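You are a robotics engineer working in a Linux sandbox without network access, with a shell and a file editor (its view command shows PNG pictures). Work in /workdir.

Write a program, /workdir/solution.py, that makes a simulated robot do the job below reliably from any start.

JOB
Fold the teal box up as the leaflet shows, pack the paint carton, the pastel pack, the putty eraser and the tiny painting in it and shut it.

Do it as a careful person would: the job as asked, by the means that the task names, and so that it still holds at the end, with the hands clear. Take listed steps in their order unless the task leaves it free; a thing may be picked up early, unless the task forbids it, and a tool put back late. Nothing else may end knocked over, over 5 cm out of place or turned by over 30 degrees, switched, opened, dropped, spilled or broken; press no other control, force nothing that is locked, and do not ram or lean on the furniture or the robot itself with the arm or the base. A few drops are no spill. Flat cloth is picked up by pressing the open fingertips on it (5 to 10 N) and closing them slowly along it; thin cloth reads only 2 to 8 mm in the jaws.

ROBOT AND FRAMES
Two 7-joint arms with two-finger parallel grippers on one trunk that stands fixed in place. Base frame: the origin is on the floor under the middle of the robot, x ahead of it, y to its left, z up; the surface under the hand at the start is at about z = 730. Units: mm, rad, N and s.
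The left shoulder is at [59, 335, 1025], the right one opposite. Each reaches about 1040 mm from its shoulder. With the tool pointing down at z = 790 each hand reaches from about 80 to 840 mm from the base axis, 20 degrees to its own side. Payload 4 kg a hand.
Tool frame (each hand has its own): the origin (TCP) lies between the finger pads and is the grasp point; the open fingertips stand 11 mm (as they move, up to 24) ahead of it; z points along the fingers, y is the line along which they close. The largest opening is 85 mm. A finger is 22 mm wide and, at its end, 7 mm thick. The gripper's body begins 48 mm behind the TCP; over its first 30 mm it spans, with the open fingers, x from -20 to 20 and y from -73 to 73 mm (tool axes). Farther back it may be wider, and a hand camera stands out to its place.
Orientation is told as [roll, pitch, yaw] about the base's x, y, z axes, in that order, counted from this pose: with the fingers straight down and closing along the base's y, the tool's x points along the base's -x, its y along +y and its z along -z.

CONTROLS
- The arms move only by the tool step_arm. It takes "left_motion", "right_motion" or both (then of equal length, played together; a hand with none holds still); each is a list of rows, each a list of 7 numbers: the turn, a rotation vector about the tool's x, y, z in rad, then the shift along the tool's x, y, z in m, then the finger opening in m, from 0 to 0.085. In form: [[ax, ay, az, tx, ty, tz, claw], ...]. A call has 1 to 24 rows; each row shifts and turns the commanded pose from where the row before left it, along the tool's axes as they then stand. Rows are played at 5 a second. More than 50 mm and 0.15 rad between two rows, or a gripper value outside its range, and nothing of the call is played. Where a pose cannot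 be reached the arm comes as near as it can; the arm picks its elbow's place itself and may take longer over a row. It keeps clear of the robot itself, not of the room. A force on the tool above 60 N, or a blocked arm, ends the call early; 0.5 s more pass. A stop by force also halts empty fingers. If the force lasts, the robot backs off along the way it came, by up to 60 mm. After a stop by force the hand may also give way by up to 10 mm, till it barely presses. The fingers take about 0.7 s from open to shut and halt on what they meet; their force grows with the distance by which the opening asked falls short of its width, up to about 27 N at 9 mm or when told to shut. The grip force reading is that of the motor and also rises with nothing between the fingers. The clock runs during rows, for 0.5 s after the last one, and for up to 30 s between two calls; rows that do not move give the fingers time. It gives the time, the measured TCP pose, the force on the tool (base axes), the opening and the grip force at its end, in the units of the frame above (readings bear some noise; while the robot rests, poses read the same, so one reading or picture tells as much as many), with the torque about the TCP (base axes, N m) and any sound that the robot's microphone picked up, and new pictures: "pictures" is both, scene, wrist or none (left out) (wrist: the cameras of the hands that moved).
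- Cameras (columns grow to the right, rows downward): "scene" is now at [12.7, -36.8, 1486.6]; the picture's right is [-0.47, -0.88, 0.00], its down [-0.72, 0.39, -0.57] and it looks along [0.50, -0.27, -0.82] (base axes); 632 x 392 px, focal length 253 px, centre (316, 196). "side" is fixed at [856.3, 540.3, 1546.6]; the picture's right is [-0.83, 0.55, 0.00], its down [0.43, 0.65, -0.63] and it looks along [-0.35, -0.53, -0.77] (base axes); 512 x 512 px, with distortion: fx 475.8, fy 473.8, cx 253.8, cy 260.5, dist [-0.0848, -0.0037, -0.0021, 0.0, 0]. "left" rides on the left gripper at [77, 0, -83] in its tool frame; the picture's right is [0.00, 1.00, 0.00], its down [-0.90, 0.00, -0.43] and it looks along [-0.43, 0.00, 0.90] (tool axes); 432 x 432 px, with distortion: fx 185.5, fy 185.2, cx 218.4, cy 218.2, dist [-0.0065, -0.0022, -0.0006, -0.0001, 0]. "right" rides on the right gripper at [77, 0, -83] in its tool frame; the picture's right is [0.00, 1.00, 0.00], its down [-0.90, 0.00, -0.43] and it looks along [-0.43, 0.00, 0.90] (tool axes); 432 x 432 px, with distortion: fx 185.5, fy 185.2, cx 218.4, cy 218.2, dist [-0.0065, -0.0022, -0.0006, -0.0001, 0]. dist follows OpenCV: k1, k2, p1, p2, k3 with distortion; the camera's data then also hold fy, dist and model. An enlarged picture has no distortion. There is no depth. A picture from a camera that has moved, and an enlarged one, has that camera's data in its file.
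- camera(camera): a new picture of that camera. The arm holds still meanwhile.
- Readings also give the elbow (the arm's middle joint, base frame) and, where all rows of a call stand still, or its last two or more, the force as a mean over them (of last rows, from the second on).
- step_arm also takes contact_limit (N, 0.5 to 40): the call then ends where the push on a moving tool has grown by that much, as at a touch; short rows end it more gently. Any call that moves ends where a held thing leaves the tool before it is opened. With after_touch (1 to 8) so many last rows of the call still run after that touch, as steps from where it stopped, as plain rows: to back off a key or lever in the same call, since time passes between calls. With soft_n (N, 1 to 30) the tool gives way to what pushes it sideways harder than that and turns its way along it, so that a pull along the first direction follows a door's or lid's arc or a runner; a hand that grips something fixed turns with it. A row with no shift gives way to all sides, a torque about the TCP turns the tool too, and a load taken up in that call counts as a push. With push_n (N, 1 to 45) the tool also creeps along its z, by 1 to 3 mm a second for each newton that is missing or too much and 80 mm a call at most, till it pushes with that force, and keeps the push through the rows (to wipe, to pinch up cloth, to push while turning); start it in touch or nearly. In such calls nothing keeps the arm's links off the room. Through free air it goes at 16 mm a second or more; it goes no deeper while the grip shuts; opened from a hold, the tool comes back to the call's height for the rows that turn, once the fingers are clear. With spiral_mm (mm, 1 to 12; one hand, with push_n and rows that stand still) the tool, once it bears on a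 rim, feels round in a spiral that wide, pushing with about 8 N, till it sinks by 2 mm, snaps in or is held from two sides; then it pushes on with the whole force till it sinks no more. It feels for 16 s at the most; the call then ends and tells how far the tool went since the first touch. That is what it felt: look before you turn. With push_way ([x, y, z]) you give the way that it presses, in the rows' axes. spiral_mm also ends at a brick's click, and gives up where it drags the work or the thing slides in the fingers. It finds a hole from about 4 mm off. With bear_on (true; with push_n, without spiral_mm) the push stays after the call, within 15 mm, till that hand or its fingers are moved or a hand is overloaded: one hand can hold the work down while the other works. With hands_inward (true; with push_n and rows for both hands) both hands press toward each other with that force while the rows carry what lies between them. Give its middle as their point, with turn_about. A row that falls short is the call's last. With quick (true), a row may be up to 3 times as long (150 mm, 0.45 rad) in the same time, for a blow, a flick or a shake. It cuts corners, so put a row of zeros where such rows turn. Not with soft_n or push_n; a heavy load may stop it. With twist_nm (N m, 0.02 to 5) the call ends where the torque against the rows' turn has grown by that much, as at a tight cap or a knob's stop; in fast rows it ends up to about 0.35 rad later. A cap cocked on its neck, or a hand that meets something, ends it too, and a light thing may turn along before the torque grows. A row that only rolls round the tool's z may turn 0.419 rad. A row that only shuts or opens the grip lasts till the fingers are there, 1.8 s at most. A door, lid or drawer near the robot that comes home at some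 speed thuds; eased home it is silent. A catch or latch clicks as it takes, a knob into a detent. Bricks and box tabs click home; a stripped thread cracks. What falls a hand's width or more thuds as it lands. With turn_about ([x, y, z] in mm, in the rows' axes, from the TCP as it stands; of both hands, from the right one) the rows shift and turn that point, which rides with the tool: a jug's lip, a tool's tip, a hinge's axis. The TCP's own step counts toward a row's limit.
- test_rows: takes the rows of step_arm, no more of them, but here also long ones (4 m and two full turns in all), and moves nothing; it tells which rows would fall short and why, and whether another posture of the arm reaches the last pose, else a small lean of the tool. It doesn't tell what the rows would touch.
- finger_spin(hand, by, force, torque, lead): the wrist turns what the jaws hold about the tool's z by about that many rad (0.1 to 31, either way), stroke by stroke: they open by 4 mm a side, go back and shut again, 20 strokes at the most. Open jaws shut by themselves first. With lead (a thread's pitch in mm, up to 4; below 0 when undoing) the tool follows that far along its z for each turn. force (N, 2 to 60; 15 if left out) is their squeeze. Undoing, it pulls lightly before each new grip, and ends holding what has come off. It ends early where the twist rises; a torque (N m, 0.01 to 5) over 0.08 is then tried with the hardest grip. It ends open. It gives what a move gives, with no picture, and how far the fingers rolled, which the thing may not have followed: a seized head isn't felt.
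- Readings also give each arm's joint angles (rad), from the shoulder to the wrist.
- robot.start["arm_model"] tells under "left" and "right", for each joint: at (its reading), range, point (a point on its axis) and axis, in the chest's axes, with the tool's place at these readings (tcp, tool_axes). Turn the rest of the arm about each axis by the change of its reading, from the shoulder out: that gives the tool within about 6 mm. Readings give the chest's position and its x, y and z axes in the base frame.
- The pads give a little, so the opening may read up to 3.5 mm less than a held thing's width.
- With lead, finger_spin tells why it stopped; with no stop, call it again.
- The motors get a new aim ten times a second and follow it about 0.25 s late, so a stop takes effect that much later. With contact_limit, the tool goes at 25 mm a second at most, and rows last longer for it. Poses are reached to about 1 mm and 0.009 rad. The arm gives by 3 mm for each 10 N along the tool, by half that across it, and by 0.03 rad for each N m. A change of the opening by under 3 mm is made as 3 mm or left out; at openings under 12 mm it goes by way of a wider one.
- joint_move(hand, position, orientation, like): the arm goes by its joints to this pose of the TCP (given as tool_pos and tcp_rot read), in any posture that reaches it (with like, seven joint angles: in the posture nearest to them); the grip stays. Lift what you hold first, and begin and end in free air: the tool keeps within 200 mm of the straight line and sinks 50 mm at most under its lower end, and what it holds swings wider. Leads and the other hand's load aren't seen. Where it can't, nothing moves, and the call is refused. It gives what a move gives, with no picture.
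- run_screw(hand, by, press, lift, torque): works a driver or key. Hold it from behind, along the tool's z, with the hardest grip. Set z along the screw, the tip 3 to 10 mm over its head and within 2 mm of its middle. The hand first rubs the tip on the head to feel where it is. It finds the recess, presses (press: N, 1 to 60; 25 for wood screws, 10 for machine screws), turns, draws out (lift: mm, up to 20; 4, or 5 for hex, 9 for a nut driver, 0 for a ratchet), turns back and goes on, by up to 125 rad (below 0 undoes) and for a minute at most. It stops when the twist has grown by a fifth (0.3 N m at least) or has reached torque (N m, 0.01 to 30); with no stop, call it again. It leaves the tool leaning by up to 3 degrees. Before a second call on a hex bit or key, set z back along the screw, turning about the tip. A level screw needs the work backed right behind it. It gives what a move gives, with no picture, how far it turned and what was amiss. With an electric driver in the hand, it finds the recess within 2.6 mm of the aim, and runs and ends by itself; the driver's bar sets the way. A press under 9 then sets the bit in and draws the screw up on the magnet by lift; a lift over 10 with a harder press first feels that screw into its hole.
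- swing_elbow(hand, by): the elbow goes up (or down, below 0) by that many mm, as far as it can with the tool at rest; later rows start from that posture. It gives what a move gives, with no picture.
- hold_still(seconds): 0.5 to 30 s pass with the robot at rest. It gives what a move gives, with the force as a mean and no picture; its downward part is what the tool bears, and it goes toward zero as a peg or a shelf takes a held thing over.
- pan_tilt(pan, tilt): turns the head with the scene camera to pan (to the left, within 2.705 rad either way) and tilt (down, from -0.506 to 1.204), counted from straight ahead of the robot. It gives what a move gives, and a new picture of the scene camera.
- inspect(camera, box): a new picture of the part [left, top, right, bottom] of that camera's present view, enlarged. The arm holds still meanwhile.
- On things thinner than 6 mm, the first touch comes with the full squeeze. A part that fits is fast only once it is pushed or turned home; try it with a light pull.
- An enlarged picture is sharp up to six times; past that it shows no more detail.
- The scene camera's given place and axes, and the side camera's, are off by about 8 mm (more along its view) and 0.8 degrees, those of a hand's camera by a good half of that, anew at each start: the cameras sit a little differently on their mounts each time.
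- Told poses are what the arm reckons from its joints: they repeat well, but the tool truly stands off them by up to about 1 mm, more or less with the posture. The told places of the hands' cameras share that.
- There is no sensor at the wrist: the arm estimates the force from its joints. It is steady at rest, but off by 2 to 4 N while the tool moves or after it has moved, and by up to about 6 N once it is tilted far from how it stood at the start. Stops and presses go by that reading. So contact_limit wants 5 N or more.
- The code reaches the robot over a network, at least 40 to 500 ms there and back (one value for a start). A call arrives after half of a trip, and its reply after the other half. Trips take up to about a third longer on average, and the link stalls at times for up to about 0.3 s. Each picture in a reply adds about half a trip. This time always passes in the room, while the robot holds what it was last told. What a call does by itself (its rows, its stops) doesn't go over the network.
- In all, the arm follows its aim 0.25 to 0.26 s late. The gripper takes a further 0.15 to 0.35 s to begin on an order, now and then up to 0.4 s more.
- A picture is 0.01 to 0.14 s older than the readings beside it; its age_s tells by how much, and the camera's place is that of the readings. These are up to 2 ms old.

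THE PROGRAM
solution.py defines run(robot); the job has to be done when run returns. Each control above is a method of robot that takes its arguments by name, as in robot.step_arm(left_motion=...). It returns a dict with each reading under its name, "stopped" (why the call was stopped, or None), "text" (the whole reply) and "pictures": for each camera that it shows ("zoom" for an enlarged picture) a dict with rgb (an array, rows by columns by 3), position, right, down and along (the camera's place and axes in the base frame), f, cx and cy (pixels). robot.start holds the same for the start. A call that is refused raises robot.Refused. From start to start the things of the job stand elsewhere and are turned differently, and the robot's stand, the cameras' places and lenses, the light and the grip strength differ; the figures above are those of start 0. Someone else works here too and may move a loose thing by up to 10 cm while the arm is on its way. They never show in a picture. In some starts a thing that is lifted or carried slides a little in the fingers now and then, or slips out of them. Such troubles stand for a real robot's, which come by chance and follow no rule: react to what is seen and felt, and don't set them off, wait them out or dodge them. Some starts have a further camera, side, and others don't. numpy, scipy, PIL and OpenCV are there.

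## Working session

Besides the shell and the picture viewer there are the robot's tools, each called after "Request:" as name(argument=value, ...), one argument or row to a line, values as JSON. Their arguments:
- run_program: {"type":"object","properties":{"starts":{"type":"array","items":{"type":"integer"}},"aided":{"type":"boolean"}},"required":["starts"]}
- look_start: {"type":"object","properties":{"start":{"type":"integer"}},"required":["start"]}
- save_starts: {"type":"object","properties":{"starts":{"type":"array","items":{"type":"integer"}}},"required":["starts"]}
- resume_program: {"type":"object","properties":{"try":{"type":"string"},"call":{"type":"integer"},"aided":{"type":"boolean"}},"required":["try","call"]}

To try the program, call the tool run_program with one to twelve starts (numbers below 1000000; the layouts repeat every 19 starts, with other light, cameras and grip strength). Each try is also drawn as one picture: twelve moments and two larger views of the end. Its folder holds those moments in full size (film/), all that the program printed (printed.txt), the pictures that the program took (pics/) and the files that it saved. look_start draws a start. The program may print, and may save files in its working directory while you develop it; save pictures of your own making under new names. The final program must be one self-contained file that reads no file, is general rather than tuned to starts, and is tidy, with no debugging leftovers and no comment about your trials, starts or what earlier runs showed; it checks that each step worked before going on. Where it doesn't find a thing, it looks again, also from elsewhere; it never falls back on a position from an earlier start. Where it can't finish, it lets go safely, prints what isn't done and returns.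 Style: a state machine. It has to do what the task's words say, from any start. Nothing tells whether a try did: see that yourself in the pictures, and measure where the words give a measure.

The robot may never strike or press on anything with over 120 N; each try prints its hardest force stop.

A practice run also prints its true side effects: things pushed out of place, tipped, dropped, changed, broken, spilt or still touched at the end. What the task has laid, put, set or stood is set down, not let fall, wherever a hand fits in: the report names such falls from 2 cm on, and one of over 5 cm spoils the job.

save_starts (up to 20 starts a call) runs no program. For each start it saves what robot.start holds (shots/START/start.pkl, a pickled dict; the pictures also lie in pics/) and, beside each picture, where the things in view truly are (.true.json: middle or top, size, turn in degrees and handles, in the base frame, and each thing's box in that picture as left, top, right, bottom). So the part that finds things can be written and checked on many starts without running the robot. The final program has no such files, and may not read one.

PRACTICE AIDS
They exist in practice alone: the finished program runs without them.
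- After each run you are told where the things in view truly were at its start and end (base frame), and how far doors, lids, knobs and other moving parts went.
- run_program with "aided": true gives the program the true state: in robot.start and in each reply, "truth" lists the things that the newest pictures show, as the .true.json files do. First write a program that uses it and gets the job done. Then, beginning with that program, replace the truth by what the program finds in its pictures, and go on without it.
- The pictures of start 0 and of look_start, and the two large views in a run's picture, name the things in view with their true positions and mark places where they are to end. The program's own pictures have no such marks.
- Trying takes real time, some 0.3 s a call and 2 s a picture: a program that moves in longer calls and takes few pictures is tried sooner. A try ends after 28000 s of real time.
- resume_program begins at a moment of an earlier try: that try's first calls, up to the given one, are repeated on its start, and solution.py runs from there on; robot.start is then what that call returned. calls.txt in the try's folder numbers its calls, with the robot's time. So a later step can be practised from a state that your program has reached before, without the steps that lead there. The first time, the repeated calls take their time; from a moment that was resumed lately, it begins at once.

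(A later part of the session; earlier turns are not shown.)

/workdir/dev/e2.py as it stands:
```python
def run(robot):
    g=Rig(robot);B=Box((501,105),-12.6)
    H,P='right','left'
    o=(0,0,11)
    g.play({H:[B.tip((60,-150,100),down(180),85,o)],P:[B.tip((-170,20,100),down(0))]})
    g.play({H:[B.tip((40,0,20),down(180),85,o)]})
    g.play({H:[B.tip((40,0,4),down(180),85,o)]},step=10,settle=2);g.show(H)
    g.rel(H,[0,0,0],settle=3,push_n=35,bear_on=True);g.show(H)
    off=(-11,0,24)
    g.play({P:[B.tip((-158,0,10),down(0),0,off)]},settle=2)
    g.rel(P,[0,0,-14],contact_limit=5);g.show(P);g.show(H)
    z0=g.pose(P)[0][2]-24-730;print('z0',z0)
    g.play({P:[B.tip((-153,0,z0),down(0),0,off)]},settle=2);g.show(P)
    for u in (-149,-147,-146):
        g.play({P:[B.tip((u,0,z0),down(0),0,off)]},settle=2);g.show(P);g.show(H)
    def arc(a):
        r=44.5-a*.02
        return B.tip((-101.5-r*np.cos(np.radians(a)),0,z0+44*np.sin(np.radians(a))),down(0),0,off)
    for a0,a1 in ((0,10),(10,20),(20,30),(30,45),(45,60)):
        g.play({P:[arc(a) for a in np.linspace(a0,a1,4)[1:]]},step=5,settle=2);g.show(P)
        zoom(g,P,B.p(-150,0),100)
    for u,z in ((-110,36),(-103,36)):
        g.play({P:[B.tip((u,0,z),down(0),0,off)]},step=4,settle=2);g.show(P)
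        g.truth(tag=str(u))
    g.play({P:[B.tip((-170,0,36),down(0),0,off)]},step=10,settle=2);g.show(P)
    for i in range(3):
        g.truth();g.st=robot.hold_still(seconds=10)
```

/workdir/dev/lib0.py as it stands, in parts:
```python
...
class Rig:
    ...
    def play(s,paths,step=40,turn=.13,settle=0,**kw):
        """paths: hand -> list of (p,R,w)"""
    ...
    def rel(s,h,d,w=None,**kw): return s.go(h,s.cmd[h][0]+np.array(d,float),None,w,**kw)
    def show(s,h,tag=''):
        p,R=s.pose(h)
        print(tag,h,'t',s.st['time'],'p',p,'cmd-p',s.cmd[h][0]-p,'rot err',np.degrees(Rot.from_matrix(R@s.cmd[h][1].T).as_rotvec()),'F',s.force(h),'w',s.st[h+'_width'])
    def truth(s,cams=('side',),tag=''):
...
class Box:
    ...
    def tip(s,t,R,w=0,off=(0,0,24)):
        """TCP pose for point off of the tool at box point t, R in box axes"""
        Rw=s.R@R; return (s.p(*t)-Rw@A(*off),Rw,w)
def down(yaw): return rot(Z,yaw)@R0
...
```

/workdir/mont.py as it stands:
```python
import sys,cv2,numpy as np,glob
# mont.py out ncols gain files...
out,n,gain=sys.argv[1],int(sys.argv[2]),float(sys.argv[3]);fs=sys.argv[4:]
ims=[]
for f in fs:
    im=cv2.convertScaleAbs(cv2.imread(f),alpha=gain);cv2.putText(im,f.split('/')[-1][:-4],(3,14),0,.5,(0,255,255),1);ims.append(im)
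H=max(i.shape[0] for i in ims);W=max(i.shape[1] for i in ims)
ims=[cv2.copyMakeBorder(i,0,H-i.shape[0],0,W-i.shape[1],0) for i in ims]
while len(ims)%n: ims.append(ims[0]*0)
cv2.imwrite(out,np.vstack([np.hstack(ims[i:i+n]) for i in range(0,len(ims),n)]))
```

Request:
run_program(
  starts=[0],
  aided=true,
)

```text
start 0: the program ran to its end; ended at 70 s after 31 calls; force stops 0; side effects: set box is still touched; picture: runs/010_start0/film.png
truly, at the start (base frame, mm): teal box middle [501.0, 105.0, 731.0], turned -13.0 degrees; paint carton middle [368.0, -324.0, 740.0], turned 117.0 degrees; teal box inside top [501.0, 107.0, 733.0], turned -13.0 degrees; pastel pack middle [537.0, -263.0, 739.0], turned 101.0 degrees; putty eraser middle [642.0, -262.0, 738.0], turned -108.0 degrees; tiny painting middle [593.0, -140.0, 738.0], turned -158.0 degrees; teal box back wall middle [524.0, 208.0, 731.0], turned to -0.0 degrees (shut 90.0, open 0.0); teal box right back ear middle [646.0, 181.0, 731.0], turned to 0.0 degrees (shut 90.0, open 0.0); teal box left back ear middle [401.0, 235.0, 731.0], turned to 0.0 degrees (shut 90.0, open 0.0); teal box lid middle [546.0, 307.0, 731.0], turned to 0.0 degrees (shut 90.0, open 0.0); teal box right side middle [624.0, 78.0, 731.0], turned to 0.0 degrees (shut 90.0, open 0.0); teal box left side middle [378.0, 132.0, 731.0], turned to 0.0 degrees (shut 90.0, open 0.0); teal box front wall middle [478.0, 2.0, 731.0], turned to -0.0 degrees (shut 90.0, open 0.0); teal box right lid wing middle [659.0, 285.0, 731.0], turned to 0.0 degrees (shut 90.0, open 0.0); teal box left lid wing middle [434.0, 335.0, 731.0], turned to 0.0 degrees (shut 90.0, open 0.0); teal box wall top middle [472.0, -25.0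, 731.0], turned to -0.0 degrees (shut 90.0, open 0.0)
truly, at the end (base frame, mm): teal box middle [504.0, 107.0, 731.0], turned -13.0 degrees; paint carton middle [368.0, -324.0, 740.0], turned 117.0 degrees; teal box inside top [504.0, 109.0, 733.0], turned -13.0 degrees; pastel pack middle [537.0, -263.0, 739.0], turned 101.0 degrees; putty eraser middle [642.0, -262.0, 738.0], turned -108.0 degrees; tiny painting middle [593.0, -140.0, 738.0], turned -158.0 degrees; teal box left side middle [381.0, 134.0, 732.0], turned to 0.4 degrees (shut 90.0, open 0.0); teal box right side middle [627.0, 79.0, 731.0], turned to 0.1 degrees (shut 90.0, open 0.0); teal box back wall middle [527.0, 210.0, 731.0], turned to 0.1 degrees (shut 90.0, open 0.0); teal box front wall middle [481.0, 4.0, 732.0], turned to 0.0 degrees (shut 90.0, open 0.0); teal box left front ear middle [358.0, 29.0, 732.0], turned to -0.0 degrees (shut 90.0, open 0.0); teal box left back ear middle [404.0, 237.0, 732.0], turned to 0.0 degrees (shut 90.0, open 0.0); teal box right back ear middle [649.0, 182.0, 732.0], turned to 0.1 degrees (shut 90.0, open 0.0); teal box right front ear middle [603.0, -25.0, 732.0], turned to 0.0 degrees (shut 90.0, open 0.0); teal box wall top middle [475.0, -23.0, 732.0], turned to -0.0 degrees (shut 90.0, open 0.0); teal box inner wall middle [469.0, -49.0, 732.0], turned to -0.0 degrees (shut 90.0, open 0.0)
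truly, parts that move: teal box back wall turns from 90 (shut) to 0 (open) degrees: -0 at the start, -0 to 0.1 on the way, 0.1 at the end; teal box right back ear turns from 90 (shut) to 0 (open) degrees: 0 at the start, 0 to 0.1 on the way, 0.1 at the end; teal box left back ear turns from 90 (shut) to 0 (open) degrees: 0 at the start, 0 to 0 on the way, 0 at the end; teal box lid turns from 90 (shut) to 0 (open) degrees: 0 at the start, 0 to 0 on the way, 0 at the end; teal box right side turns from 90 (shut) to 0 (open) degrees: 0 at the start, 0 to 0.1 on the way, 0.1 at the end; teal box left side turns from 90 (shut) to 0 (open) degrees: 0 at the start, 0 to 6.8 on the way, 0.4 at the end; teal box front wall turns from 90 (shut) to 0 (open) degrees: -0 at the start, -0 to -0 on the way, 0 at the end; teal box right lid wing turns from 90 (shut) to 0 (open) degrees: 0 at the start, 0 to 0 on the way, 0 at the end
. ] w 85.5
  STOP stopped in row 1 (left hand): the force on the tool changed by as much as was asked; the commanded pose now lies on the row's line, as far along as the tool got
 left t 14.2 p [335.3 141.5 754. ] cmd-p [0. 0. 0.] rot err [0. 0. 0.] F [-0.3 -0.4  0.7] w 0.0
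 right t 14.2 p [540.6  98.4 742.7] cmd-p [-0.5 -0.6  0.3] rot err [-0.2  0.  -0. ] F [-9.  -5.2 32.9] w 86.1
z0 0.0
 left t 15.6 p [341.5 140.9 754.2] cmd-p [-0.6 -0.1 -0.2] rot err [-0.4 -0.1  0.1] F [-1.3  0.2  1.4] w 0.0
 left t 16.9 p [345.1 140.5 754. ] cmd-p [-0.2 -0.6  0. ] rot err [-0.4 -0.   0.1] F [-3.1  0.1  2.1] w 0.0
 right t 16.9 p [540.9  98.6 742.7] cmd-p [-0.8 -0.8  0.3] rot err [-0.2 -0.1 -0. ] F [-8.7 -4.9 33. ] w 86.1
 left t 18.2 p [345.8 140.6 753.7] cmd-p [ 1.  -1.1  0.3] rot err [-0.3  0.2  0.1] F [-6.3  1.4  4.9] w 0.0
 right t 18.2 p [541.5  99.  742.8] cmd-p [-1.4 -1.2  0.2] rot err [-0.2 -0.1 -0. ] F [-8.1 -4.4 33.3] w 86.1
 left t 19.6 p [346.2 140.8 753.7] cmd-p [ 1.6 -1.6  0.3] rot err [-0.3  0.2  0.1] F [-6.1  1.8  2.8] w 0.0
 right t 19.6 p [541.8  99.2 742.8] cmd-p [-1.7 -1.4  0.2] rot err [-0.2 -0.2 -0.1] F [-7.7 -3.9 33.2] w 86.1
 left t 21.3 p [347.  140.5 759.9] cmd-p [ 1.6 -1.4  1.7] rot err [-0.1  0.3  0.1] F [-5.3  2.9  0. ] w 0.0
 t 21.3 box [[503.0, 106.0, 731.0], -13.0, 0] {'left side': 6.8}
 left t 23.4 p [351.5 138.6 768.7] cmd-p [-0.7 -0.   0.3] rot err [-0.4 -0.1  0.1] F [-0.2  0.5  2.5] w 0.0
 t 23.4 box [[503.0, 106.0, 731.0], -13.0, 0] {}
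 left t 25.5 p [354.2 137.9 775.7] cmd-p [-0.1 -0.1  0.3] rot err [-0.4 -0.1  0.1] F [0.3 0.1 1.6] w 0.0
 t 25.5 box [[503.0, 106.0, 731.0], -13.0, 0] {}
 left t 27.6 p [361.7 136.5 784.5] cmd-p [-0.6 -0.2  0.6] rot err [-0.4 -0.1  0.1] F [0.6 0.3 0.8] w 0.0
 t 27.6 box [[503.0, 106.0, 731.0], -13.0, 0] {}
 left t 29.7 p [370.8 134.2 792. ] cmd-p [-0.7  0.1  0.1] rot err [-0.4 -0.1  0.1] F [ 0.2 -0.3  1. ] w 0.0
 t 29.7 box [[503.0, 106.0, 731.0], -13.0, 0] {}
 left t 32.0 p [383.5 131.9 790.1] cmd-p [-0.6 -0.5 -0.1] rot err [-0.4 -0.1  0.1] F [1.1 0.  2. ] w 0.0
-110 t 32.0 box [503.0, 106.0, 731.0] -13.0 0 {}
 left t 33.9 p [390.4 130.4 789.9] cmd-p [-0.7 -0.5  0.1] rot err [-0.4 -0.1  0.1] F [0.5 0.7 1.3] w 0.0
-103 t 33.9 box [503.0, 106.0, 731.0] -13.0 0 {}
 left t 36.8 p [324.9 145.2 790. ] cmd-p [-0.5 -0.7  0. ] rot err [-0.4 -0.1  0.1] F [ 1.1 -0.1  1.8] w 0.0
 t 36.8 box [503.0, 106.0, 731.0] -13.0 0 {}
 t 47.9 box [504.0, 107.0, 731.0] -13.0 0 {}
 t 59.1 box [504.0, 107.0, 731.0] -13.0 0 {}
```

```bash
cd /workdir; python3 - <<'E'
s=open('dev/e2.py').read()
s=s.replace("for u in (-149,-147,-146):","for u in (-147,-144,-141,-138):")
s=s.replace("r=44.5-a*.02","r=48.3")
s=s.replace("(-101.5-r*np.cos(np.radians(a)),0,z0+44*np.sin(np.radians(a)))","(-101.5+11.8-r*np.cos(np.radians(a)),0,z0+44*np.sin(np.radians(a)))")
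s=s.replace("((0,10),(10,20),(20,30),(30,45),(45,60))","((0,5),(5,10),(10,15),(15,20),(20,30),(30,45),(45,60))")
s=s.replace("((-110,36),(-103,36))","((-106,36),(-100,36))")
s=s.replace("step=5,settle=2);g.show(P)","step=5,settle=2);g.show(P);g.show(H)")
s=s.replace("'rot err',np.degrees(Rot.from_matrix(R@s.cmd[h][1].T).as_rotvec()),","")
open('dev/e2.py','w').write(s)
s=open('dev/lib0.py').read()
s=s.replace("'rot err',np.degrees(Rot.from_matrix(R@s.cmd[h][1].T).as_rotvec()),","")
open('dev/lib0.py','w').write(s)
E
cat dev/lib0.py dev/e2.py > solution.py
```

```text
(no output)
```

Request:
run_program(
  starts=[0],
  aided=true,
)

```text
start 0: the program ran to its end; ended at 76 s after 36 calls; force stops 0; side effects: set box is still touched; picture: runs/011_start0/film.png
truly, at the start (base frame, mm): teal box middle [501.0, 105.0, 731.0], turned -13.0 degrees; paint carton middle [368.0, -324.0, 740.0], turned 117.0 degrees; teal box inside top [501.0, 107.0, 733.0], turned -13.0 degrees; pastel pack middle [537.0, -263.0, 739.0], turned 101.0 degrees; putty eraser middle [642.0, -262.0, 738.0], turned -108.0 degrees; tiny painting middle [593.0, -140.0, 738.0], turned -158.0 degrees; teal box back wall middle [524.0, 208.0, 731.0], turned to -0.0 degrees (shut 90.0, open 0.0); teal box right back ear middle [646.0, 181.0, 731.0], turned to 0.0 degrees (shut 90.0, open 0.0); teal box left back ear middle [401.0, 235.0, 731.0], turned to 0.0 degrees (shut 90.0, open 0.0); teal box lid middle [546.0, 307.0, 731.0], turned to 0.0 degrees (shut 90.0, open 0.0); teal box right side middle [624.0, 78.0, 731.0], turned to 0.0 degrees (shut 90.0, open 0.0); teal box left side middle [378.0, 132.0, 731.0], turned to 0.0 degrees (shut 90.0, open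 0.0); teal box front wall middle [478.0, 2.0, 731.0], turned to -0.0 degrees (shut 90.0, open 0.0); teal box right lid wing middle [659.0, 285.0, 731.0], turned to 0.0 degrees (shut 90.0, open 0.0); teal box left lid wing middle [434.0, 335.0, 731.0], turned to 0.0 degrees (shut 90.0, open 0.0); teal box wall top middle [472.0, -25.0, 731.0], turned to -0.0 degrees (shut 90.0, open 0.0)
truly, at the end (base frame, mm): teal box middle [508.0, 107.0, 731.0], turned -13.0 degrees; paint carton middle [368.0, -324.0, 740.0], turned 117.0 degrees; teal box inside top [508.0, 109.0, 733.0], turned -13.0 degrees; pastel pack middle [537.0, -263.0, 739.0], turned 101.0 degrees; putty eraser middle [642.0, -262.0, 738.0], turned -108.0 degrees; tiny painting middle [593.0, -140.0, 738.0], turned -158.0 degrees; teal box left side middle [392.0, 133.0, 749.0], turned to 44.8 degrees (shut 90.0, open 0.0); teal box right side middle [631.0, 80.0, 731.0], turned to 0.1 degrees (shut 90.0, open 0.0); teal box back wall middle [531.0, 210.0, 731.0], turned to 0.1 degrees (shut 90.0, open 0.0); teal box front wall middle [485.0, 4.0, 732.0], turned to 0.0 degrees (shut 90.0, open 0.0); teal box left front ear middle [369.0, 28.0, 748.0], turned to 0.0 degrees (shut 90.0, open 0.0); teal box left back ear middle [415.0, 235.0, 748.0], turned to 0.1 degrees (shut 90.0, open 0.0); teal box right back ear middle [653.0, 182.0, 732.0], turned to 0.1 degrees (shut 90.0, open 0.0); teal box right front ear middle [607.0, -25.0, 732.0], turned to 0.0 degrees (shut 90.0, open 0.0); teal box wall top middle [479.0, -23.0, 732.0], turned to -0.0 degrees (shut 90.0, open 0.0); teal box inner wall middle [473.0, -49.0, 732.0], turned to -0.0 degrees (shut 90.0, open 0.0)
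truly, parts that move: teal box back wall turns from 90 (shut) to 0 (open) degrees: -0 at the start, -0 to 0.1 on the way, 0.1 at the end; teal box right back ear turns from 90 (shut) to 0 (open) degrees: 0 at the start, 0 to 0.1 on the way, 0.1 at the end; teal box left back ear turns from 90 (shut) to 0 (open) degrees: 0 at the start, 0 to 0.1 on the way, 0.1 at the end; teal box lid turns from 90 (shut) to 0 (open) degrees: 0 at the start, 0 to 0 on the way, 0 at the end; teal box right side turns from 90 (shut) to 0 (open) degrees: 0 at the start, 0 to 0.1 on the way, 0.1 at the end; teal box left side turns from 90 (shut) to 0 (open) degrees: 0 at the start, 0 to 88.8 on the way, 44.8 at the end; teal box front wall turns from 90 (shut) to 0 (open) degrees: -0 at the start, -0 to -0 on the way, 0 at the end; teal box right lid wing turns from 90 (shut) to 0 (open) degrees: 0 at the start, 0 to 0 on the way, 0 at the end
   7.6] w 0.0
 right t 19.5 p [543.4  98.7 742.8] cmd-p [-2.6 -0.8  0. ] F [-4.3 -4.9 33.2] w 86.1
 left t 20.9 p [349.6 140.5 754. ] cmd-p [ 6.  -3.  -0.2] F [-13.8   4.    5.6] w 0.0
 right t 20.9 p [545.3  99.2 742.5] cmd-p [-4.5 -1.3  0.3] F [-2.3 -3.  33.6] w 86.1
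 left t 22.6 p [349.6 140.7 755.8] cmd-p [ 6.2 -3.2  1.8] F [-11.8   3.7   0.7] w 0.0
 right t 22.6 p [545.4  99.2 742.5] cmd-p [-4.6 -1.3  0.3] F [-2.2 -3.1 33.8] w 86.1
 t 22.6 box [[506.0, 107.0, 731.0], -13.0, 0] {'left side': 1.9}
 left t 24.7 p [350.4 140.5 759.4] cmd-p [ 5.9 -3.2  2. ] F [-11.    3.8  -0.8] w 0.0
 right t 24.7 p [545.7  99.2 742.5] cmd-p [-4.9 -1.3  0.3] F [-2.4 -3.1 33.9] w 86.1
 t 24.7 box [[506.0, 107.0, 731.0], -13.0, 0] {'left side': 6.5}
 left t 26.9 p [351.5 140.6 762.9] cmd-p [ 5.7 -3.5  2.3] F [-11.3   3.2  -1.3] w 0.0
 right t 26.9 p [546.2  99.  742.5] cmd-p [-5.4 -1.1  0.3] F [-1.5 -3.  33.9] w 86.1
 t 26.9 box [[507.0, 107.0, 731.0], -13.0, 0] {'left side': 10.7}
 left t 29.0 p [352.4 140.3 766.1] cmd-p [ 6.  -3.4  2.7] F [-11.8   4.8  -1.5] w 0.0
 right t 29.0 p [546.5  98.9 742.5] cmd-p [-5.7 -1.   0.3] F [-1.  -2.9 33.7] w 86.1
 t 29.0 box [[507.0, 107.0, 731.0], -13.0, 0] {'left side': 14.5}
 left t 31.1 p [354.9 139.8 773.5] cmd-p [ 7.  -3.7  2.3] F [-12.9   4.6   0.5] w 0.0
 right t 31.1 p [546.7  98.8 742.5] cmd-p [-5.9 -0.9  0.3] F [-0.9 -3.  33.7] w 86.1
 t 31.1 box [[507.0, 107.0, 731.0], -13.0, 0] {'left side': 24.0}
 left t 33.3 p [362.1 138.1 785.3] cmd-p [ 7.3 -3.7 -0.4] F [-14.9   5.4   7.2] w 0.0
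 right t 33.3 p [546.9  98.7 742.6] cmd-p [-6.1 -0.8  0.2] F [-0.4 -3.  33.4] w 86.5
 t 33.3 box [[508.0, 107.0, 731.0], -13.0, 0] {'left side': 40.3}
 left t 35.4 p [374.2 135.1 795.9] cmd-p [ 5.  -2.9 -4. ] F [-12.8   6.   13.8] w 0.0
 right t 35.4 p [547.1  98.7 742.6] cmd-p [-6.3 -0.8  0.2] F [-0.2 -3.1 33.3] w 86.5
 t 35.4 box [[508.0, 107.0, 731.0], -13.0, 0] {'left side': 60.5}
 left t 37.5 p [384.7 132.8 800.4] cmd-p [  2.1  -2.3 -10.4] F [-11.2   6.9  27.9] w 0.0
-106 t 37.5 box [508.0, 107.0, 731.0] -13.0 0 {'left side': 74.8}
 left t 39.4 p [395.6 130.4 802.4] cmd-p [ -2.9  -1.2 -12.4] F [-4.   7.3 28.2] w 0.0
-100 t 39.4 box [508.0, 107.0, 731.0] -13.0 0 {'left side': 88.8}
 left t 42.3 p [325.1 144.6 790.2] cmd-p [-0.7 -0.1 -0.2] F [0.5 0.3 0.9] w 0.0
 t 42.3 box [508.0, 107.0, 731.0] -13.0 0 {'left side': 44.8}
 t 53.4 box [508.0, 107.0, 731.0] -13.0 0 {'left side': 44.8}
 t 64.5 box [508.0, 107.0, 731.0] -13.0 0 {'left side': 44.8}
```

```bash
cd /workdir; tail -9 runs/011_start0/calls.txt; cat > dev/e3.py <<'E'
def run(robot):
    g=Rig(robot);B=Box((508,107),-12.6)
    H,P='right','left'
    o=(0,0,11);off=(-11,0,24)
    g.rel(H,[0,0,10]);g.play({H:[B.tip((80,0,4),down(180),85,o)]},step=20,settle=2)
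    g.rel(H,[0,0,0],settle=3,push_n=20,bear_on=True)
    def at(a):
        s,c=np.sin(np.radians(a)),np.cos(np.radians(a))
        if a<=90: return B.tip((-101.5-48.3*c-1.5*s,0,min(38,44*s-8)),down(0),0,off)
        return B.tip((-101.5-38*c-1.5*s,0,1.5+38*s-1.5*c),down(0),0,off)
    g.play({P:[B.tip((-160,0,15),down(0),0,off)]})
    for top,wait in ((90,0),(90,20),(110,0),(130,0),(150,0),(150,20),(170,0),(178,0)):
        g.play({P:[at(a) for a in np.linspace(30,top,10)]},settle=2);g.show(P)
        if wait: robot.hold_still(seconds=wait)
        th=g.truth(tag='at %d'%top)
        g.play({P:[at(a) for a in np.linspace(top,30,10)]},settle=2)
        g.truth(tag='rest')
    robot.hold_still(seconds=30)
    g.truth(tag='rest')
E
cat dev/lib0.py dev/e3.py > solution.py
```

```text
28 39.4 s step_arm
29 39.6 s camera
30 42.3 s step_arm
31 42.5 s camera
32 53.4 s hold_still
33 53.6 s camera
34 64.5 s hold_still
35 64.7 s camera
36 75.6 s hold_still
```

Request:
resume_program(
  try="011_start0",
  call=30,
  aided=true,
)

```text
start 0: the program ran to its end; ended at 176 s after 40 calls; force stops 1, the hardest at 60 N; side effects: set box is still touched; picture: runs/012_start0/film.png
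truly, at the start (base frame, mm): teal box middle [501.0, 105.0, 731.0], turned -13.0 degrees; paint carton middle [368.0, -324.0, 740.0], turned 117.0 degrees; teal box inside top [501.0, 107.0, 733.0], turned -13.0 degrees; pastel pack middle [537.0, -263.0, 739.0], turned 101.0 degrees; putty eraser middle [642.0, -262.0, 738.0], turned -108.0 degrees; tiny painting middle [593.0, -140.0, 738.0], turned -158.0 degrees; teal box back wall middle [524.0, 208.0, 731.0], turned to -0.0 degrees (shut 90.0, open 0.0); teal box right back ear middle [646.0, 181.0, 731.0], turned to 0.0 degrees (shut 90.0, open 0.0); teal box left back ear middle [401.0, 235.0, 731.0], turned to 0.0 degrees (shut 90.0, open 0.0); teal box lid middle [546.0, 307.0, 731.0], turned to 0.0 degrees (shut 90.0, open 0.0); teal box right side middle [624.0, 78.0, 731.0], turned to 0.0 degrees (shut 90.0, open 0.0); teal box left side middle [378.0, 132.0, 731.0], turned to 0.0 degrees (shut 90.0, open 0.0); teal box front wall middle [478.0, 2.0, 731.0], turned to -0.0 degrees (shut 90.0, open 0.0); teal box right lid wing middle [659.0, 285.0, 731.0], turned to 0.0 degrees (shut 90.0, open 0.0); teal box left lid wing middle [434.0, 335.0, 731.0], turned to 0.0 degrees (shut 90.0, open 0.0); teal box wall top middle [472.0, -25.0, 731.0], turned to -0.0 degrees (shut 90.0, open 0.0)
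truly, at the end (base frame, mm): teal box middle [527.0, 107.0, 731.0], turned -12.0 degrees; paint carton middle [368.0, -324.0, 740.0], turned 117.0 degrees; teal box inside top [527.0, 108.0, 733.0], turned -12.0 degrees; pastel pack middle [537.0, -263.0, 739.0], turned 101.0 degrees; putty eraser middle [642.0, -262.0, 738.0], turned -108.0 degrees; tiny painting middle [593.0, -140.0, 738.0], turned -158.0 degrees; teal box left side middle [425.0, 129.0, 756.0], turned to 83.6 degrees (shut 90.0, open 0.0); teal box right side middle [650.0, 80.0, 732.0], turned to 0.4 degrees (shut 90.0, open 0.0); teal box back wall middle [549.0, 210.0, 732.0], turned to 0.1 degrees (shut 90.0, open 0.0); teal box front wall middle [505.0, 3.0, 732.0], turned to 0.2 degrees (shut 90.0, open 0.0); teal box left front ear middle [397.0, 25.0, 755.0], turned to -11.8 degrees (shut 90.0, open 0.0); teal box left back ear middle [442.0, 232.0, 755.0], turned to -11.8 degrees (shut 90.0, open 0.0); teal box right back ear middle [672.0, 183.0, 732.0], turned to 0.7 degrees (shut 90.0, open 0.0); teal box right front ear middle [627.0, -25.0, 732.0], turned to 0.4 degrees (shut 90.0, open 0.0); teal box wall top middle [499.0, -23.0, 732.0], turned to -0.0 degrees (shut 90.0, open 0.0); teal box inner wall middle [493.0, -50.0, 732.0], turned to -0.0 degrees (shut 90.0, open 0.0)
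truly, parts that move: teal box back wall turns from 90 (shut) to 0 (open) degrees: -0 at the start, -0 to 0.1 on the way, 0.1 at the end; teal box right back ear turns from 90 (shut) to 0 (open) degrees: 0 at the start, 0 to 0.8 on the way, 0.7 at the end; teal box left back ear turns from 90 (shut) to 0 (open) degrees: 0 at the start, -26.4 to 0.1 on the way, -11.8 at the end; teal box lid turns from 90 (shut) to 0 (open) degrees: 0 at the start, 0 to 0 on the way, 0 at the end; teal box right side turns from 90 (shut) to 0 (open) degrees: 0 at the start, 0 to 0.4 on the way, 0.4 at the end; teal box left side turns from 90 (shut) to 0 (open) degrees: 0 at the start, 0 to 146.5 on the way, 83.6 at the end; teal box front wall turns from 90 (shut) to 0 (open) degrees: -0 at the start, -0 to 0.5 on the way, 0.2 at the end; teal box right lid wing turns from 90 (shut) to 0 (open) degrees: 0 at the start, 0 to 0 on the way, 0 at the end
{'left side': 44.8, 'right back ear': 0.8}
  NOTE stops so far: 1, the hardest at 60 N
 left t 85.2 p [408.8 129.1 791.8] cmd-p [ 0.7 -0.1 -0.1] F [-3.2 -0.8  1.6] w 0.0
at 110 t 85.2 box [526.0, 106.0, 731.0] -12.0 0 {'left side': 83.6, 'right back ear': 0.8}
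  NOTE stops so far: 1, the hardest at 60 N
rest t 88.6 box [526.0, 106.0, 731.0] -12.0 0 {'left side': 45.4, 'right back ear': 0.8}
  NOTE stops so far: 1, the hardest at 60 N
 left t 92.1 p [419.7 126.7 786.6] cmd-p [ 1.2 -0.2 -1. ] F [-3.7  0.6  4.6] w 0.0
at 130 t 92.1 box [526.0, 106.0, 731.0] -12.0 0 {'left side': 100.0, 'right back ear': 0.8}
  NOTE stops so far: 1, the hardest at 60 N
rest t 95.6 box [526.0, 106.0, 731.0] -12.0 0 {'left side': 51.9, 'right back ear': 0.8}
  NOTE stops so far: 1, the hardest at 60 N
 left t 99.1 p [429.2 125.2 777.5] cmd-p [ 0.4 -0.7 -1.7] F [-2.4  1.6  7.3] w 0.0
at 150 t 99.1 box [526.0, 106.0, 731.0] -12.0 0 {'left side': 124.8, 'right back ear': 0.8}
  NOTE stops so far: 1, the hardest at 60 N
rest t 102.6 box [526.0, 106.0, 731.0] -12.0 0 {'left side': 65.2, 'right back ear': 0.8}
  NOTE stops so far: 1, the hardest at 60 N
 left t 106.1 p [429.1 124.8 777.8] cmd-p [ 0.5 -0.3 -2. ] F [-3.2  2.1  5.6] w 0.0
at 150 t 106.1 box [526.0, 106.0, 731.0] -12.0 0 {'left side': 124.9, 'right back ear': 0.7}
  NOTE stops so far: 1, the hardest at 60 N
rest t 130.4 box [527.0, 107.0, 731.0] -12.0 0 {'left side': 74.0, 'right back ear': 0.7}
  NOTE stops so far: 1, the hardest at 60 N
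 left t 133.9 p [433.9 123.4 771. ] cmd-p [ 0.6  0.  -7.4] F [-5.3  2.3 17.4] w 0.0
at 170 t 133.9 box [527.0, 107.0, 731.0] -12.0 0 {'left side': 142.3, 'left front ear': -15.8, 'left back ear': -15.8, 'right back ear': 0.7}
  NOTE stops so far: 1, the hardest at 60 N
rest t 137.4 box [527.0, 107.0, 731.0] -12.0 0 {'left side': 79.6, 'left front ear': -3.1, 'left back ear': -3.1, 'right back ear': 0.7}
  NOTE stops so far: 1, the hardest at 60 N
 left t 140.9 p [434.8 122.9 769.5] cmd-p [  0.4   0.4 -11.2] F [-6.6  3.8 25.5] w 0.0
at 178 t 140.9 box [527.0, 107.0, 731.0] -12.0 0 {'left side': 146.5, 'left front ear': -26.4, 'left back ear': -26.4, 'right back ear': 0.7}
  NOTE stops so far: 1, the hardest at 60 N
rest t 144.6 box [527.0, 107.0, 731.0] -12.0 0 {'left side': 83.6, 'left front ear': -11.9, 'left back ear': -11.9, 'right back ear': 0.7}
rest t 144.6 box [527.0, 107.0, 731.0] -12.0 0 {'left side': 83.6, 'left front ear': -11.8, 'left back ear': -11.8, 'right back ear': 0.7}
```

```bash
cd /workdir; head -14 runs/012_start0/printed.txt; ls runs/012_start0/pics/*.png | tail -20
```

```text
  NOTE stops so far: 1, the hardest at 60 N
  STOP stopped in row 4 (right hand): the force on the tool passed its limit at 60 N (the readings are from after the stop); the commanded pose is now the measured one
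  NOTE stops so far: 1, the hardest at 60 N
  NOTE stops so far: 1, the hardest at 60 N
  NOTE stops so far: 1, the hardest at 60 N
 left t 50.3 p [395.7 132.3 790.1] cmd-p [ 1.  -0.4 -0.1] F [-3.1  0.4  1.8] w 0.0
at 90 t 50.3 box [525.0, 106.0, 731.0] -12.0 0 {'left side': 68.5, 'right back ear': 0.8}
  NOTE stops so far: 1, the hardest at 60 N
rest t 53.9 box [525.0, 106.0, 731.0] -12.0 0 {'left side': 44.8, 'right back ear': 0.8}
  NOTE stops so far: 1, the hardest at 60 N
 left t 57.4 p [396.2 132.1 790.6] cmd-p [ 0.5 -0.2 -0.6] F [-3.1 -0.1  1.8] w 0.0
at 90 t 57.4 box [526.0, 106.0, 731.0] -12.0 0 {'left side': 68.2, 'right back ear': 0.8}
  NOTE stops so far: 1, the hardest at 60 N
rest t 81.7 box [526.0, 106.0, 731.0] -12.0 0 {'left side': 44.8, 'right back ear': 0.8}
runs/012_start0/pics/045_side.png
runs/012_start0/pics/047_side.png
runs/012_start0/pics/052_side.png
runs/012_start0/pics/054_side.png
runs/012_start0/pics/057_side.png
runs/012_start0/pics/059_side.png
runs/012_start0/pics/062_side.png
runs/012_start0/pics/064_side.png
runs/012_start0/pics/067_side.png
runs/012_start0/pics/069_side.png
runs/012_start0/pics/074_side.png
runs/012_start0/pics/076_side.png
runs/012_start0/pics/079_side.png
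runs/012_start0/pics/081_side.png
runs/012_start0/pics/083_side.png
runs/012_start0/pics/086_side.png
runs/012_start0/pics/089_side.png
```

View /workdir/runs/012_start0/film.png

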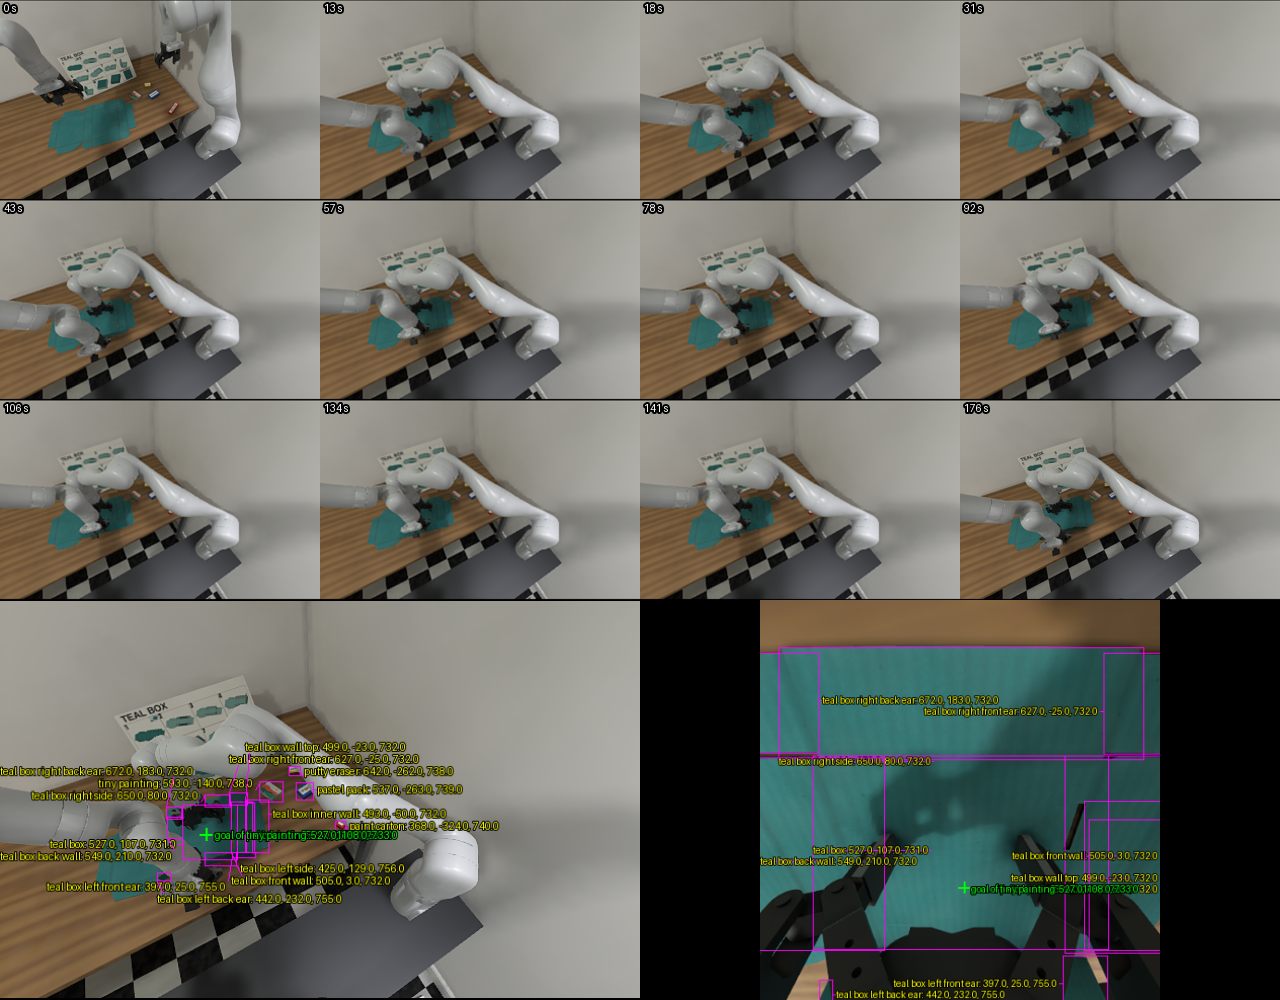

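```bash
cd /workdir
cat > dev/lib1.py <<'E'
import numpy as np, cv2, json, pickle
from scipy.spatial.transform import Rotation as Rot
np.set_printoptions(precision=1,suppress=True,linewidth=200)
R0=np.diag([-1.,1,-1])
def rpy(v): return Rot.from_euler('xyz',v).as_matrix()@R0
def rot(ax,deg):
    ax=np.array(ax,float); return Rot.from_rotvec(ax/np.linalg.norm(ax)*np.radians(deg)).as_matrix()
X,Y,Z=np.eye(3)
def A(*a): return np.array(a,float)
def sin(a): return np.sin(np.radians(a))
def cos(a): return np.cos(np.radians(a))
def down(yaw): return rot(Z,yaw)@R0
def tipz(w): return float(np.interp(w,[0,20,40,60,85],[24,23.3,21.3,17.6,10.4]))
L,R='left','right'
class Rig:
    def __init__(s,robot):
        s.r=robot;s.st=robot.start;s.cmd={};s.w={};s.cams=dict(robot.start.get('pictures') or {})
        for h in(L,R):
            s.sync(h);s.w[h]=0 if s.st[h+'_width']<12 else min(85,s.st[h+'_width'])
    def pose(s,h): return np.array(s.st[h+'_tool_pos'],float),rpy(s.st[h+'_tcp_rot'])
    def sync(s,h): s.cmd[h]=s.pose(h)
    def force(s,h): return np.array(s.st[h+'_wrist_force'])
    def play(s,paths,step=40,turn=.13,settle=0,**kw):
        hs=list(paths);n=len(paths[hs[0]]);rows={h:[] for h in hs};ends={h:[] for h in hs}
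        cur={h:s.cmd[h]+(s.w[h],) for h in hs}
        for i in range(n):
            k=1
            for h in hs:
                p,Q,w=paths[h][i]
                k=max(k,int(np.ceil(max(np.linalg.norm(p-cur[h][0])/step,Rot.from_matrix(cur[h][1].T@Q).magnitude()/turn)-1e-6)))
            for h in hs:
                p,Q,w=paths[h][i];p0,Ra,w0=cur[h];w=w0 if w is None else w
                rv=Rot.from_matrix(Ra.T@Q).as_rotvec()
                for j in range(k):
                    Ri=Ra@Rot.from_rotvec(rv*j/k).as_matrix()
                    rows[h].append([float(x) for x in list(rv/k)+list(Ri.T@(p-p0)/k/1000)+[w/1000]])
                    ends[h].append((p0+(p-p0)*(j+1)/k,Ra@Rot.from_rotvec(rv*(j+1)/k).as_matrix()))
                cur[h]=(np.array(p,float),Q,w)
        for h in hs:
            rows[h]+=[[0]*6+[cur[h][2]/1000]]*settle;ends[h]+=[ends[h][-1]]*settle
        N=len(rows[hs[0]])
        for i in range(0,N,24):
            s.st=s.r.step_arm(**{h+'_motion':rows[h][i:i+24] for h in hs},**kw)
            for h in hs:
                s.cmd[h]=ends[h][min(i+24,N)-1];s.w[h]=rows[h][min(i+24,N)-1][6]*1000
            for l in s.st['text'].split('\n'):
                if not l.startswith(('time','left_','right_','chest','head','left joints','right joints','stopped','stops so')): print('  NOTE',l)
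            if 'out of reach' in s.st['text']: raise RuntimeError('reach')
            if s.st['stopped'] or 'push_n' in kw or 'soft_n' in kw:
                for h in hs: s.sync(h)
            if s.st['stopped']:
                if 'as much as was asked' not in s.st['stopped']: print('  STOP',s.st['stopped'])
                break
        return s.st
    def go(s,h,*poses,**kw): return s.play({h:list(poses)},**kw)
    def rel(s,h,d,w=None,**kw): return s.go(h,(s.cmd[h][0]+np.array(d,float),s.cmd[h][1],w),**kw)
    def wait(s,t):
        while t>0: s.st=s.r.hold_still(seconds=max(.5,min(30,t)));t-=30
class Box:
    def __init__(s,c,yaw): s.set(c,yaw)
    def set(s,c,yaw): s.c=A(c[0],c[1],730);s.yaw=yaw;s.R=rot(Z,yaw)
    def p(s,u,v,z=0): return s.c+s.R@A(u,v,z)
    def inv(s,p): return s.R.T@(np.array(p)-s.c)
    def tip(s,t,Q,w=0,off=None):
        Rw=s.R@Q; return (s.p(*t)-Rw@(A(0,0,tipz(w)) if off is None else A(*off)),Rw,w)
def project(c,P):
    d=np.asarray(P,float)-np.array(c['position'])
    x=d@np.array(c['right']);y=d@np.array(c['down']);z=d@np.array(c['along'])
    x=x/z;y=y/z
    if 'dist' in c:
        k1,k2,p1,p2,k3=c['dist'];r2=x*x+y*y;g=1+k1*r2+k2*r2*r2+k3*r2**3
        x,y=x*g+2*p1*x*y+p2*(r2+2*x*x),y*g+p1*(r2+2*y*y)+2*p2*x*y
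    return np.stack([x*c['f']+c['cx'],y*c.get('fy',c['f'])+c['cy']],-1)
PIV={'back wall':(0,81.5),'front wall':(0,-81.6),'right side':(101.5,0),'left side':(-101.5,0)}
SH={'left side':'LS','right side':'RS','left front ear':'LF','right front ear':'RF','left back ear':'LB','right back ear':'RB','front wall':'FW','wall top':'WT','inner wall':'IW','back wall':'BW','lid':'LID','lid flap':'FL','left lid wing':'LW','right lid wing':'RW'}
class Dev(Rig):
    def __init__(s,robot):
        super().__init__(robot);s.B=Box((0,0),0);s.ang={};s.bear={}
        if 'side' not in s.cams: s.cams['side']=dict(position=A(856,540,1547),right=A(-.834,.5518,0),down=A(.4269,.6451,-.6337),along=A(-.3497,-.5285,-.7736),f=475.,cx=254,cy=260,rgb=np.zeros((512,512)))
    def show(s,h,tag=''):
        p,Q=s.pose(h);B=s.B
        print(f'{tag:>10} {h[0]} t{s.st["time"]:.0f} tip',B.inv(p+Q@A(0,0,tipz(s.st[h+'_width']))),'e',B.R.T@(s.cmd[h][0]-p),'F',B.R.T@s.force(h),'w',s.st[h+'_width'])
    def absorb(s,r,tag,update=True):
        th={x['name']:x for x in r.get('truth',[])}
        for n,x in th.items():
            if 'now' in x: s.ang[SH[n[9:]]]=x['now']
        if 'teal box' in th and update:
            b=th['teal box'];P=[b['centre'][:2]];M=[(0,0)]
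            for n,m in PIV.items():
                if 'teal box '+n in th: P.append(th['teal box '+n]['pivot'][:2]);M.append(m)
            P=np.array(P);M=np.array(M,float);yaw=b['yaw']
            if len(P)>2:
                p=P-P.mean(0);m=M-M.mean(0);yaw=np.degrees(np.arctan2((m[:,0]*p[:,1]-m[:,1]*p[:,0]).sum(),(m*p).sum()))
            s.B.set(P.mean(0)-rot(Z,yaw)[:2,:2]@M.mean(0),yaw)
        seen=[SH[n[9:]] for n,x in th.items() if 'now' in x]
        print(f'{tag:>10} t{s.st["time"]:.0f} box',s.B.c[:2],round(s.B.yaw,1),'tilt',th.get('teal box',{}).get('tilt'),' '.join(f'{n}={a:.0f}'+('' if n in seen else '?') for n,a in s.ang.items() if abs(a)>1))
        s.th=th
    def look(s,tag='',cam='side',P=None,half=None,update=True):
        if P is None and half is None: r=s.r.camera(camera=cam)
        else:
            if cam in(L,R):
                p,Q=s.pose(cam);c=dict(position=p+Q@A(77,0,-83),right=Q@Y,down=Q@A(-.903,0,-.43),along=Q@A(-.43,0,.903),f=185.5,cx=218,cy=218);W=H=432
            else: c=s.cams[cam];H,W=c['rgb'].shape[:2]
            half=half or 100;q=project(c,s.B.p(*(P or (0,0))));hw=half*W/H
            q=np.clip(q,[hw,half],[W-hw,H-half])
            r=s.r.inspect(camera=cam,box=[int(q[0]-hw),int(q[1]-half),int(q[0]+hw),int(q[1]+half)])
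        s.absorb(r,tag,update)
    def yaw_of(s,h):
        x=s.cmd[h][1][:,0];a=np.degrees(np.arctan2(-x[1],-x[0]));lo=-90 if h==L else 0
        return (a-lo)%360+lo
    def travel(s,h,pose,z=130,settle=1):
        """up, across (turning within the hand's yaw range), down"""
        s.sync(h);p0,Q0=s.cmd[h];p,Q,w=pose;zt=730+z
        y0=s.yaw_of(h);x=Q[:,0];lo=-90 if h==L else 0;y1=(np.degrees(np.arctan2(-x[1],-x[0]))-lo)%360+lo
        a=A(p0[0],p0[1],max(p0[2],zt));b=A(p[0],p[1],max(p[2],zt))
        path=[(a,Q0,None)]
        if abs(y1-y0)>120: path.append(((a+b)/2,down((y0+y1)/2),w))
        s.go(h,*path,(b,Q,w),pose,settle=settle)
    def hold(s,h,t,Q,w,n,z=130,top=3):
        s.travel(h,s.B.tip((t[0],t[1],top+4),Q,w),z)
        s.rel(h,[0,0,0],settle=3,push_n=n,bear_on=True,push_way=[float(x) for x in s.cmd[h][1].T@-Z])
        s.show(h,'hold')
    def release(s,h,up=30):
        f=max(0,s.force(h)[2]);s.sync(h)
        s.rel(h,[0,0,.5*f+2],step=5);s.rel(h,[0,0,up],settle=1);s.sync(h)
    def lift(s,h,hinge,out,Ln,Q,lead,top=45,N=11,w=0):
        """hinge: box point; out: unit vector from hinge to the edge; lead: tool offset of leading tip edge"""
        B=s.B;hinge=A(*hinge,0);out=A(*out,0);off=A(*lead,tipz(w))
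        s.travel(h,B.tip(hinge+out*(Ln+8)+Z*5,Q,w,off))
        s.rel(h,[0,0,-9],contact_limit=5);s.show(h,'table')
        z0=B.inv(s.pose(h)[0])[2]-tipz(w);d=B.R@out;f0=s.force(h)
        s.go(h,B.tip(hinge+out*(Ln-3)+Z*z0,Q,w,off),step=5,settle=1)
        for i in range(8):
            f=(s.force(h)-f0)@d
            if f>N: break
            s.rel(h,-d*np.clip((N+1-f)*.5,1.5,4),settle=1)
        s.show(h,'pushed')
        p0=s.cmd[h][0];e=(s.pose(h)[0]-p0)@d;r=Ln-e
        s.go(h,*[(p0+d*r*(cos(a)-1)+Z*r*sin(a),s.cmd[h][1],w) for a in np.linspace(0,top,10)[1:]],settle=1);s.show(h,'lifted')
    def fold_path(s,hinge,out,Ln,Q,lead,a0,a1,depth=13,w=0,n=None):
        hinge=A(*hinge,0);out=A(*out,0);off=A(*lead,tipz(w));P=[]
        for a in np.linspace(a0,a1,n or int(abs(a1-a0)/10)+2):
            if a<=90: t=hinge+out*(Ln*cos(a)+1.5*sin(a))+Z*max(2,1.5+Ln*sin(a)-depth)
            else: r=Ln-depth;t=hinge+out*(r*cos(a)+1.5*sin(a))+Z*(1.5+r*sin(a)-1.5*cos(a))
            P.append(s.B.tip(t,Q,w,off))
        return P
E
cat > dev/e4.py <<'E'
def run(robot):
    g=Dev(robot);B=g.B;g.absorb(robot.start,'start')
    g.travel(L,B.tip((-170,20,100),down(0)))
    g.hold(R,(45,0),down(180),85,30)
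    g.look()
    a=(L,(-101.5,0),(-1,0),48.3,down(0),(-11,0))
    g.lift(*a);g.look('lifted')
    g.rel(L,B.R@A(-35,0,0));g.sync(L);g.look('rest')
    g.go(L,*g.fold_path(*a[1:],15,135),settle=1);g.look('over')
    for t in (0,5,10,20,40,80):
        g.wait(t)
        g.go(L,*g.fold_path(*a[1:],135,55),settle=1);g.look('rest %d'%t)
        g.go(L,*g.fold_path(*a[1:],55,135),settle=1)
    g.show(L)
E
cat dev/lib1.py dev/e4.py > solution.py
```

```text
(no output)
```

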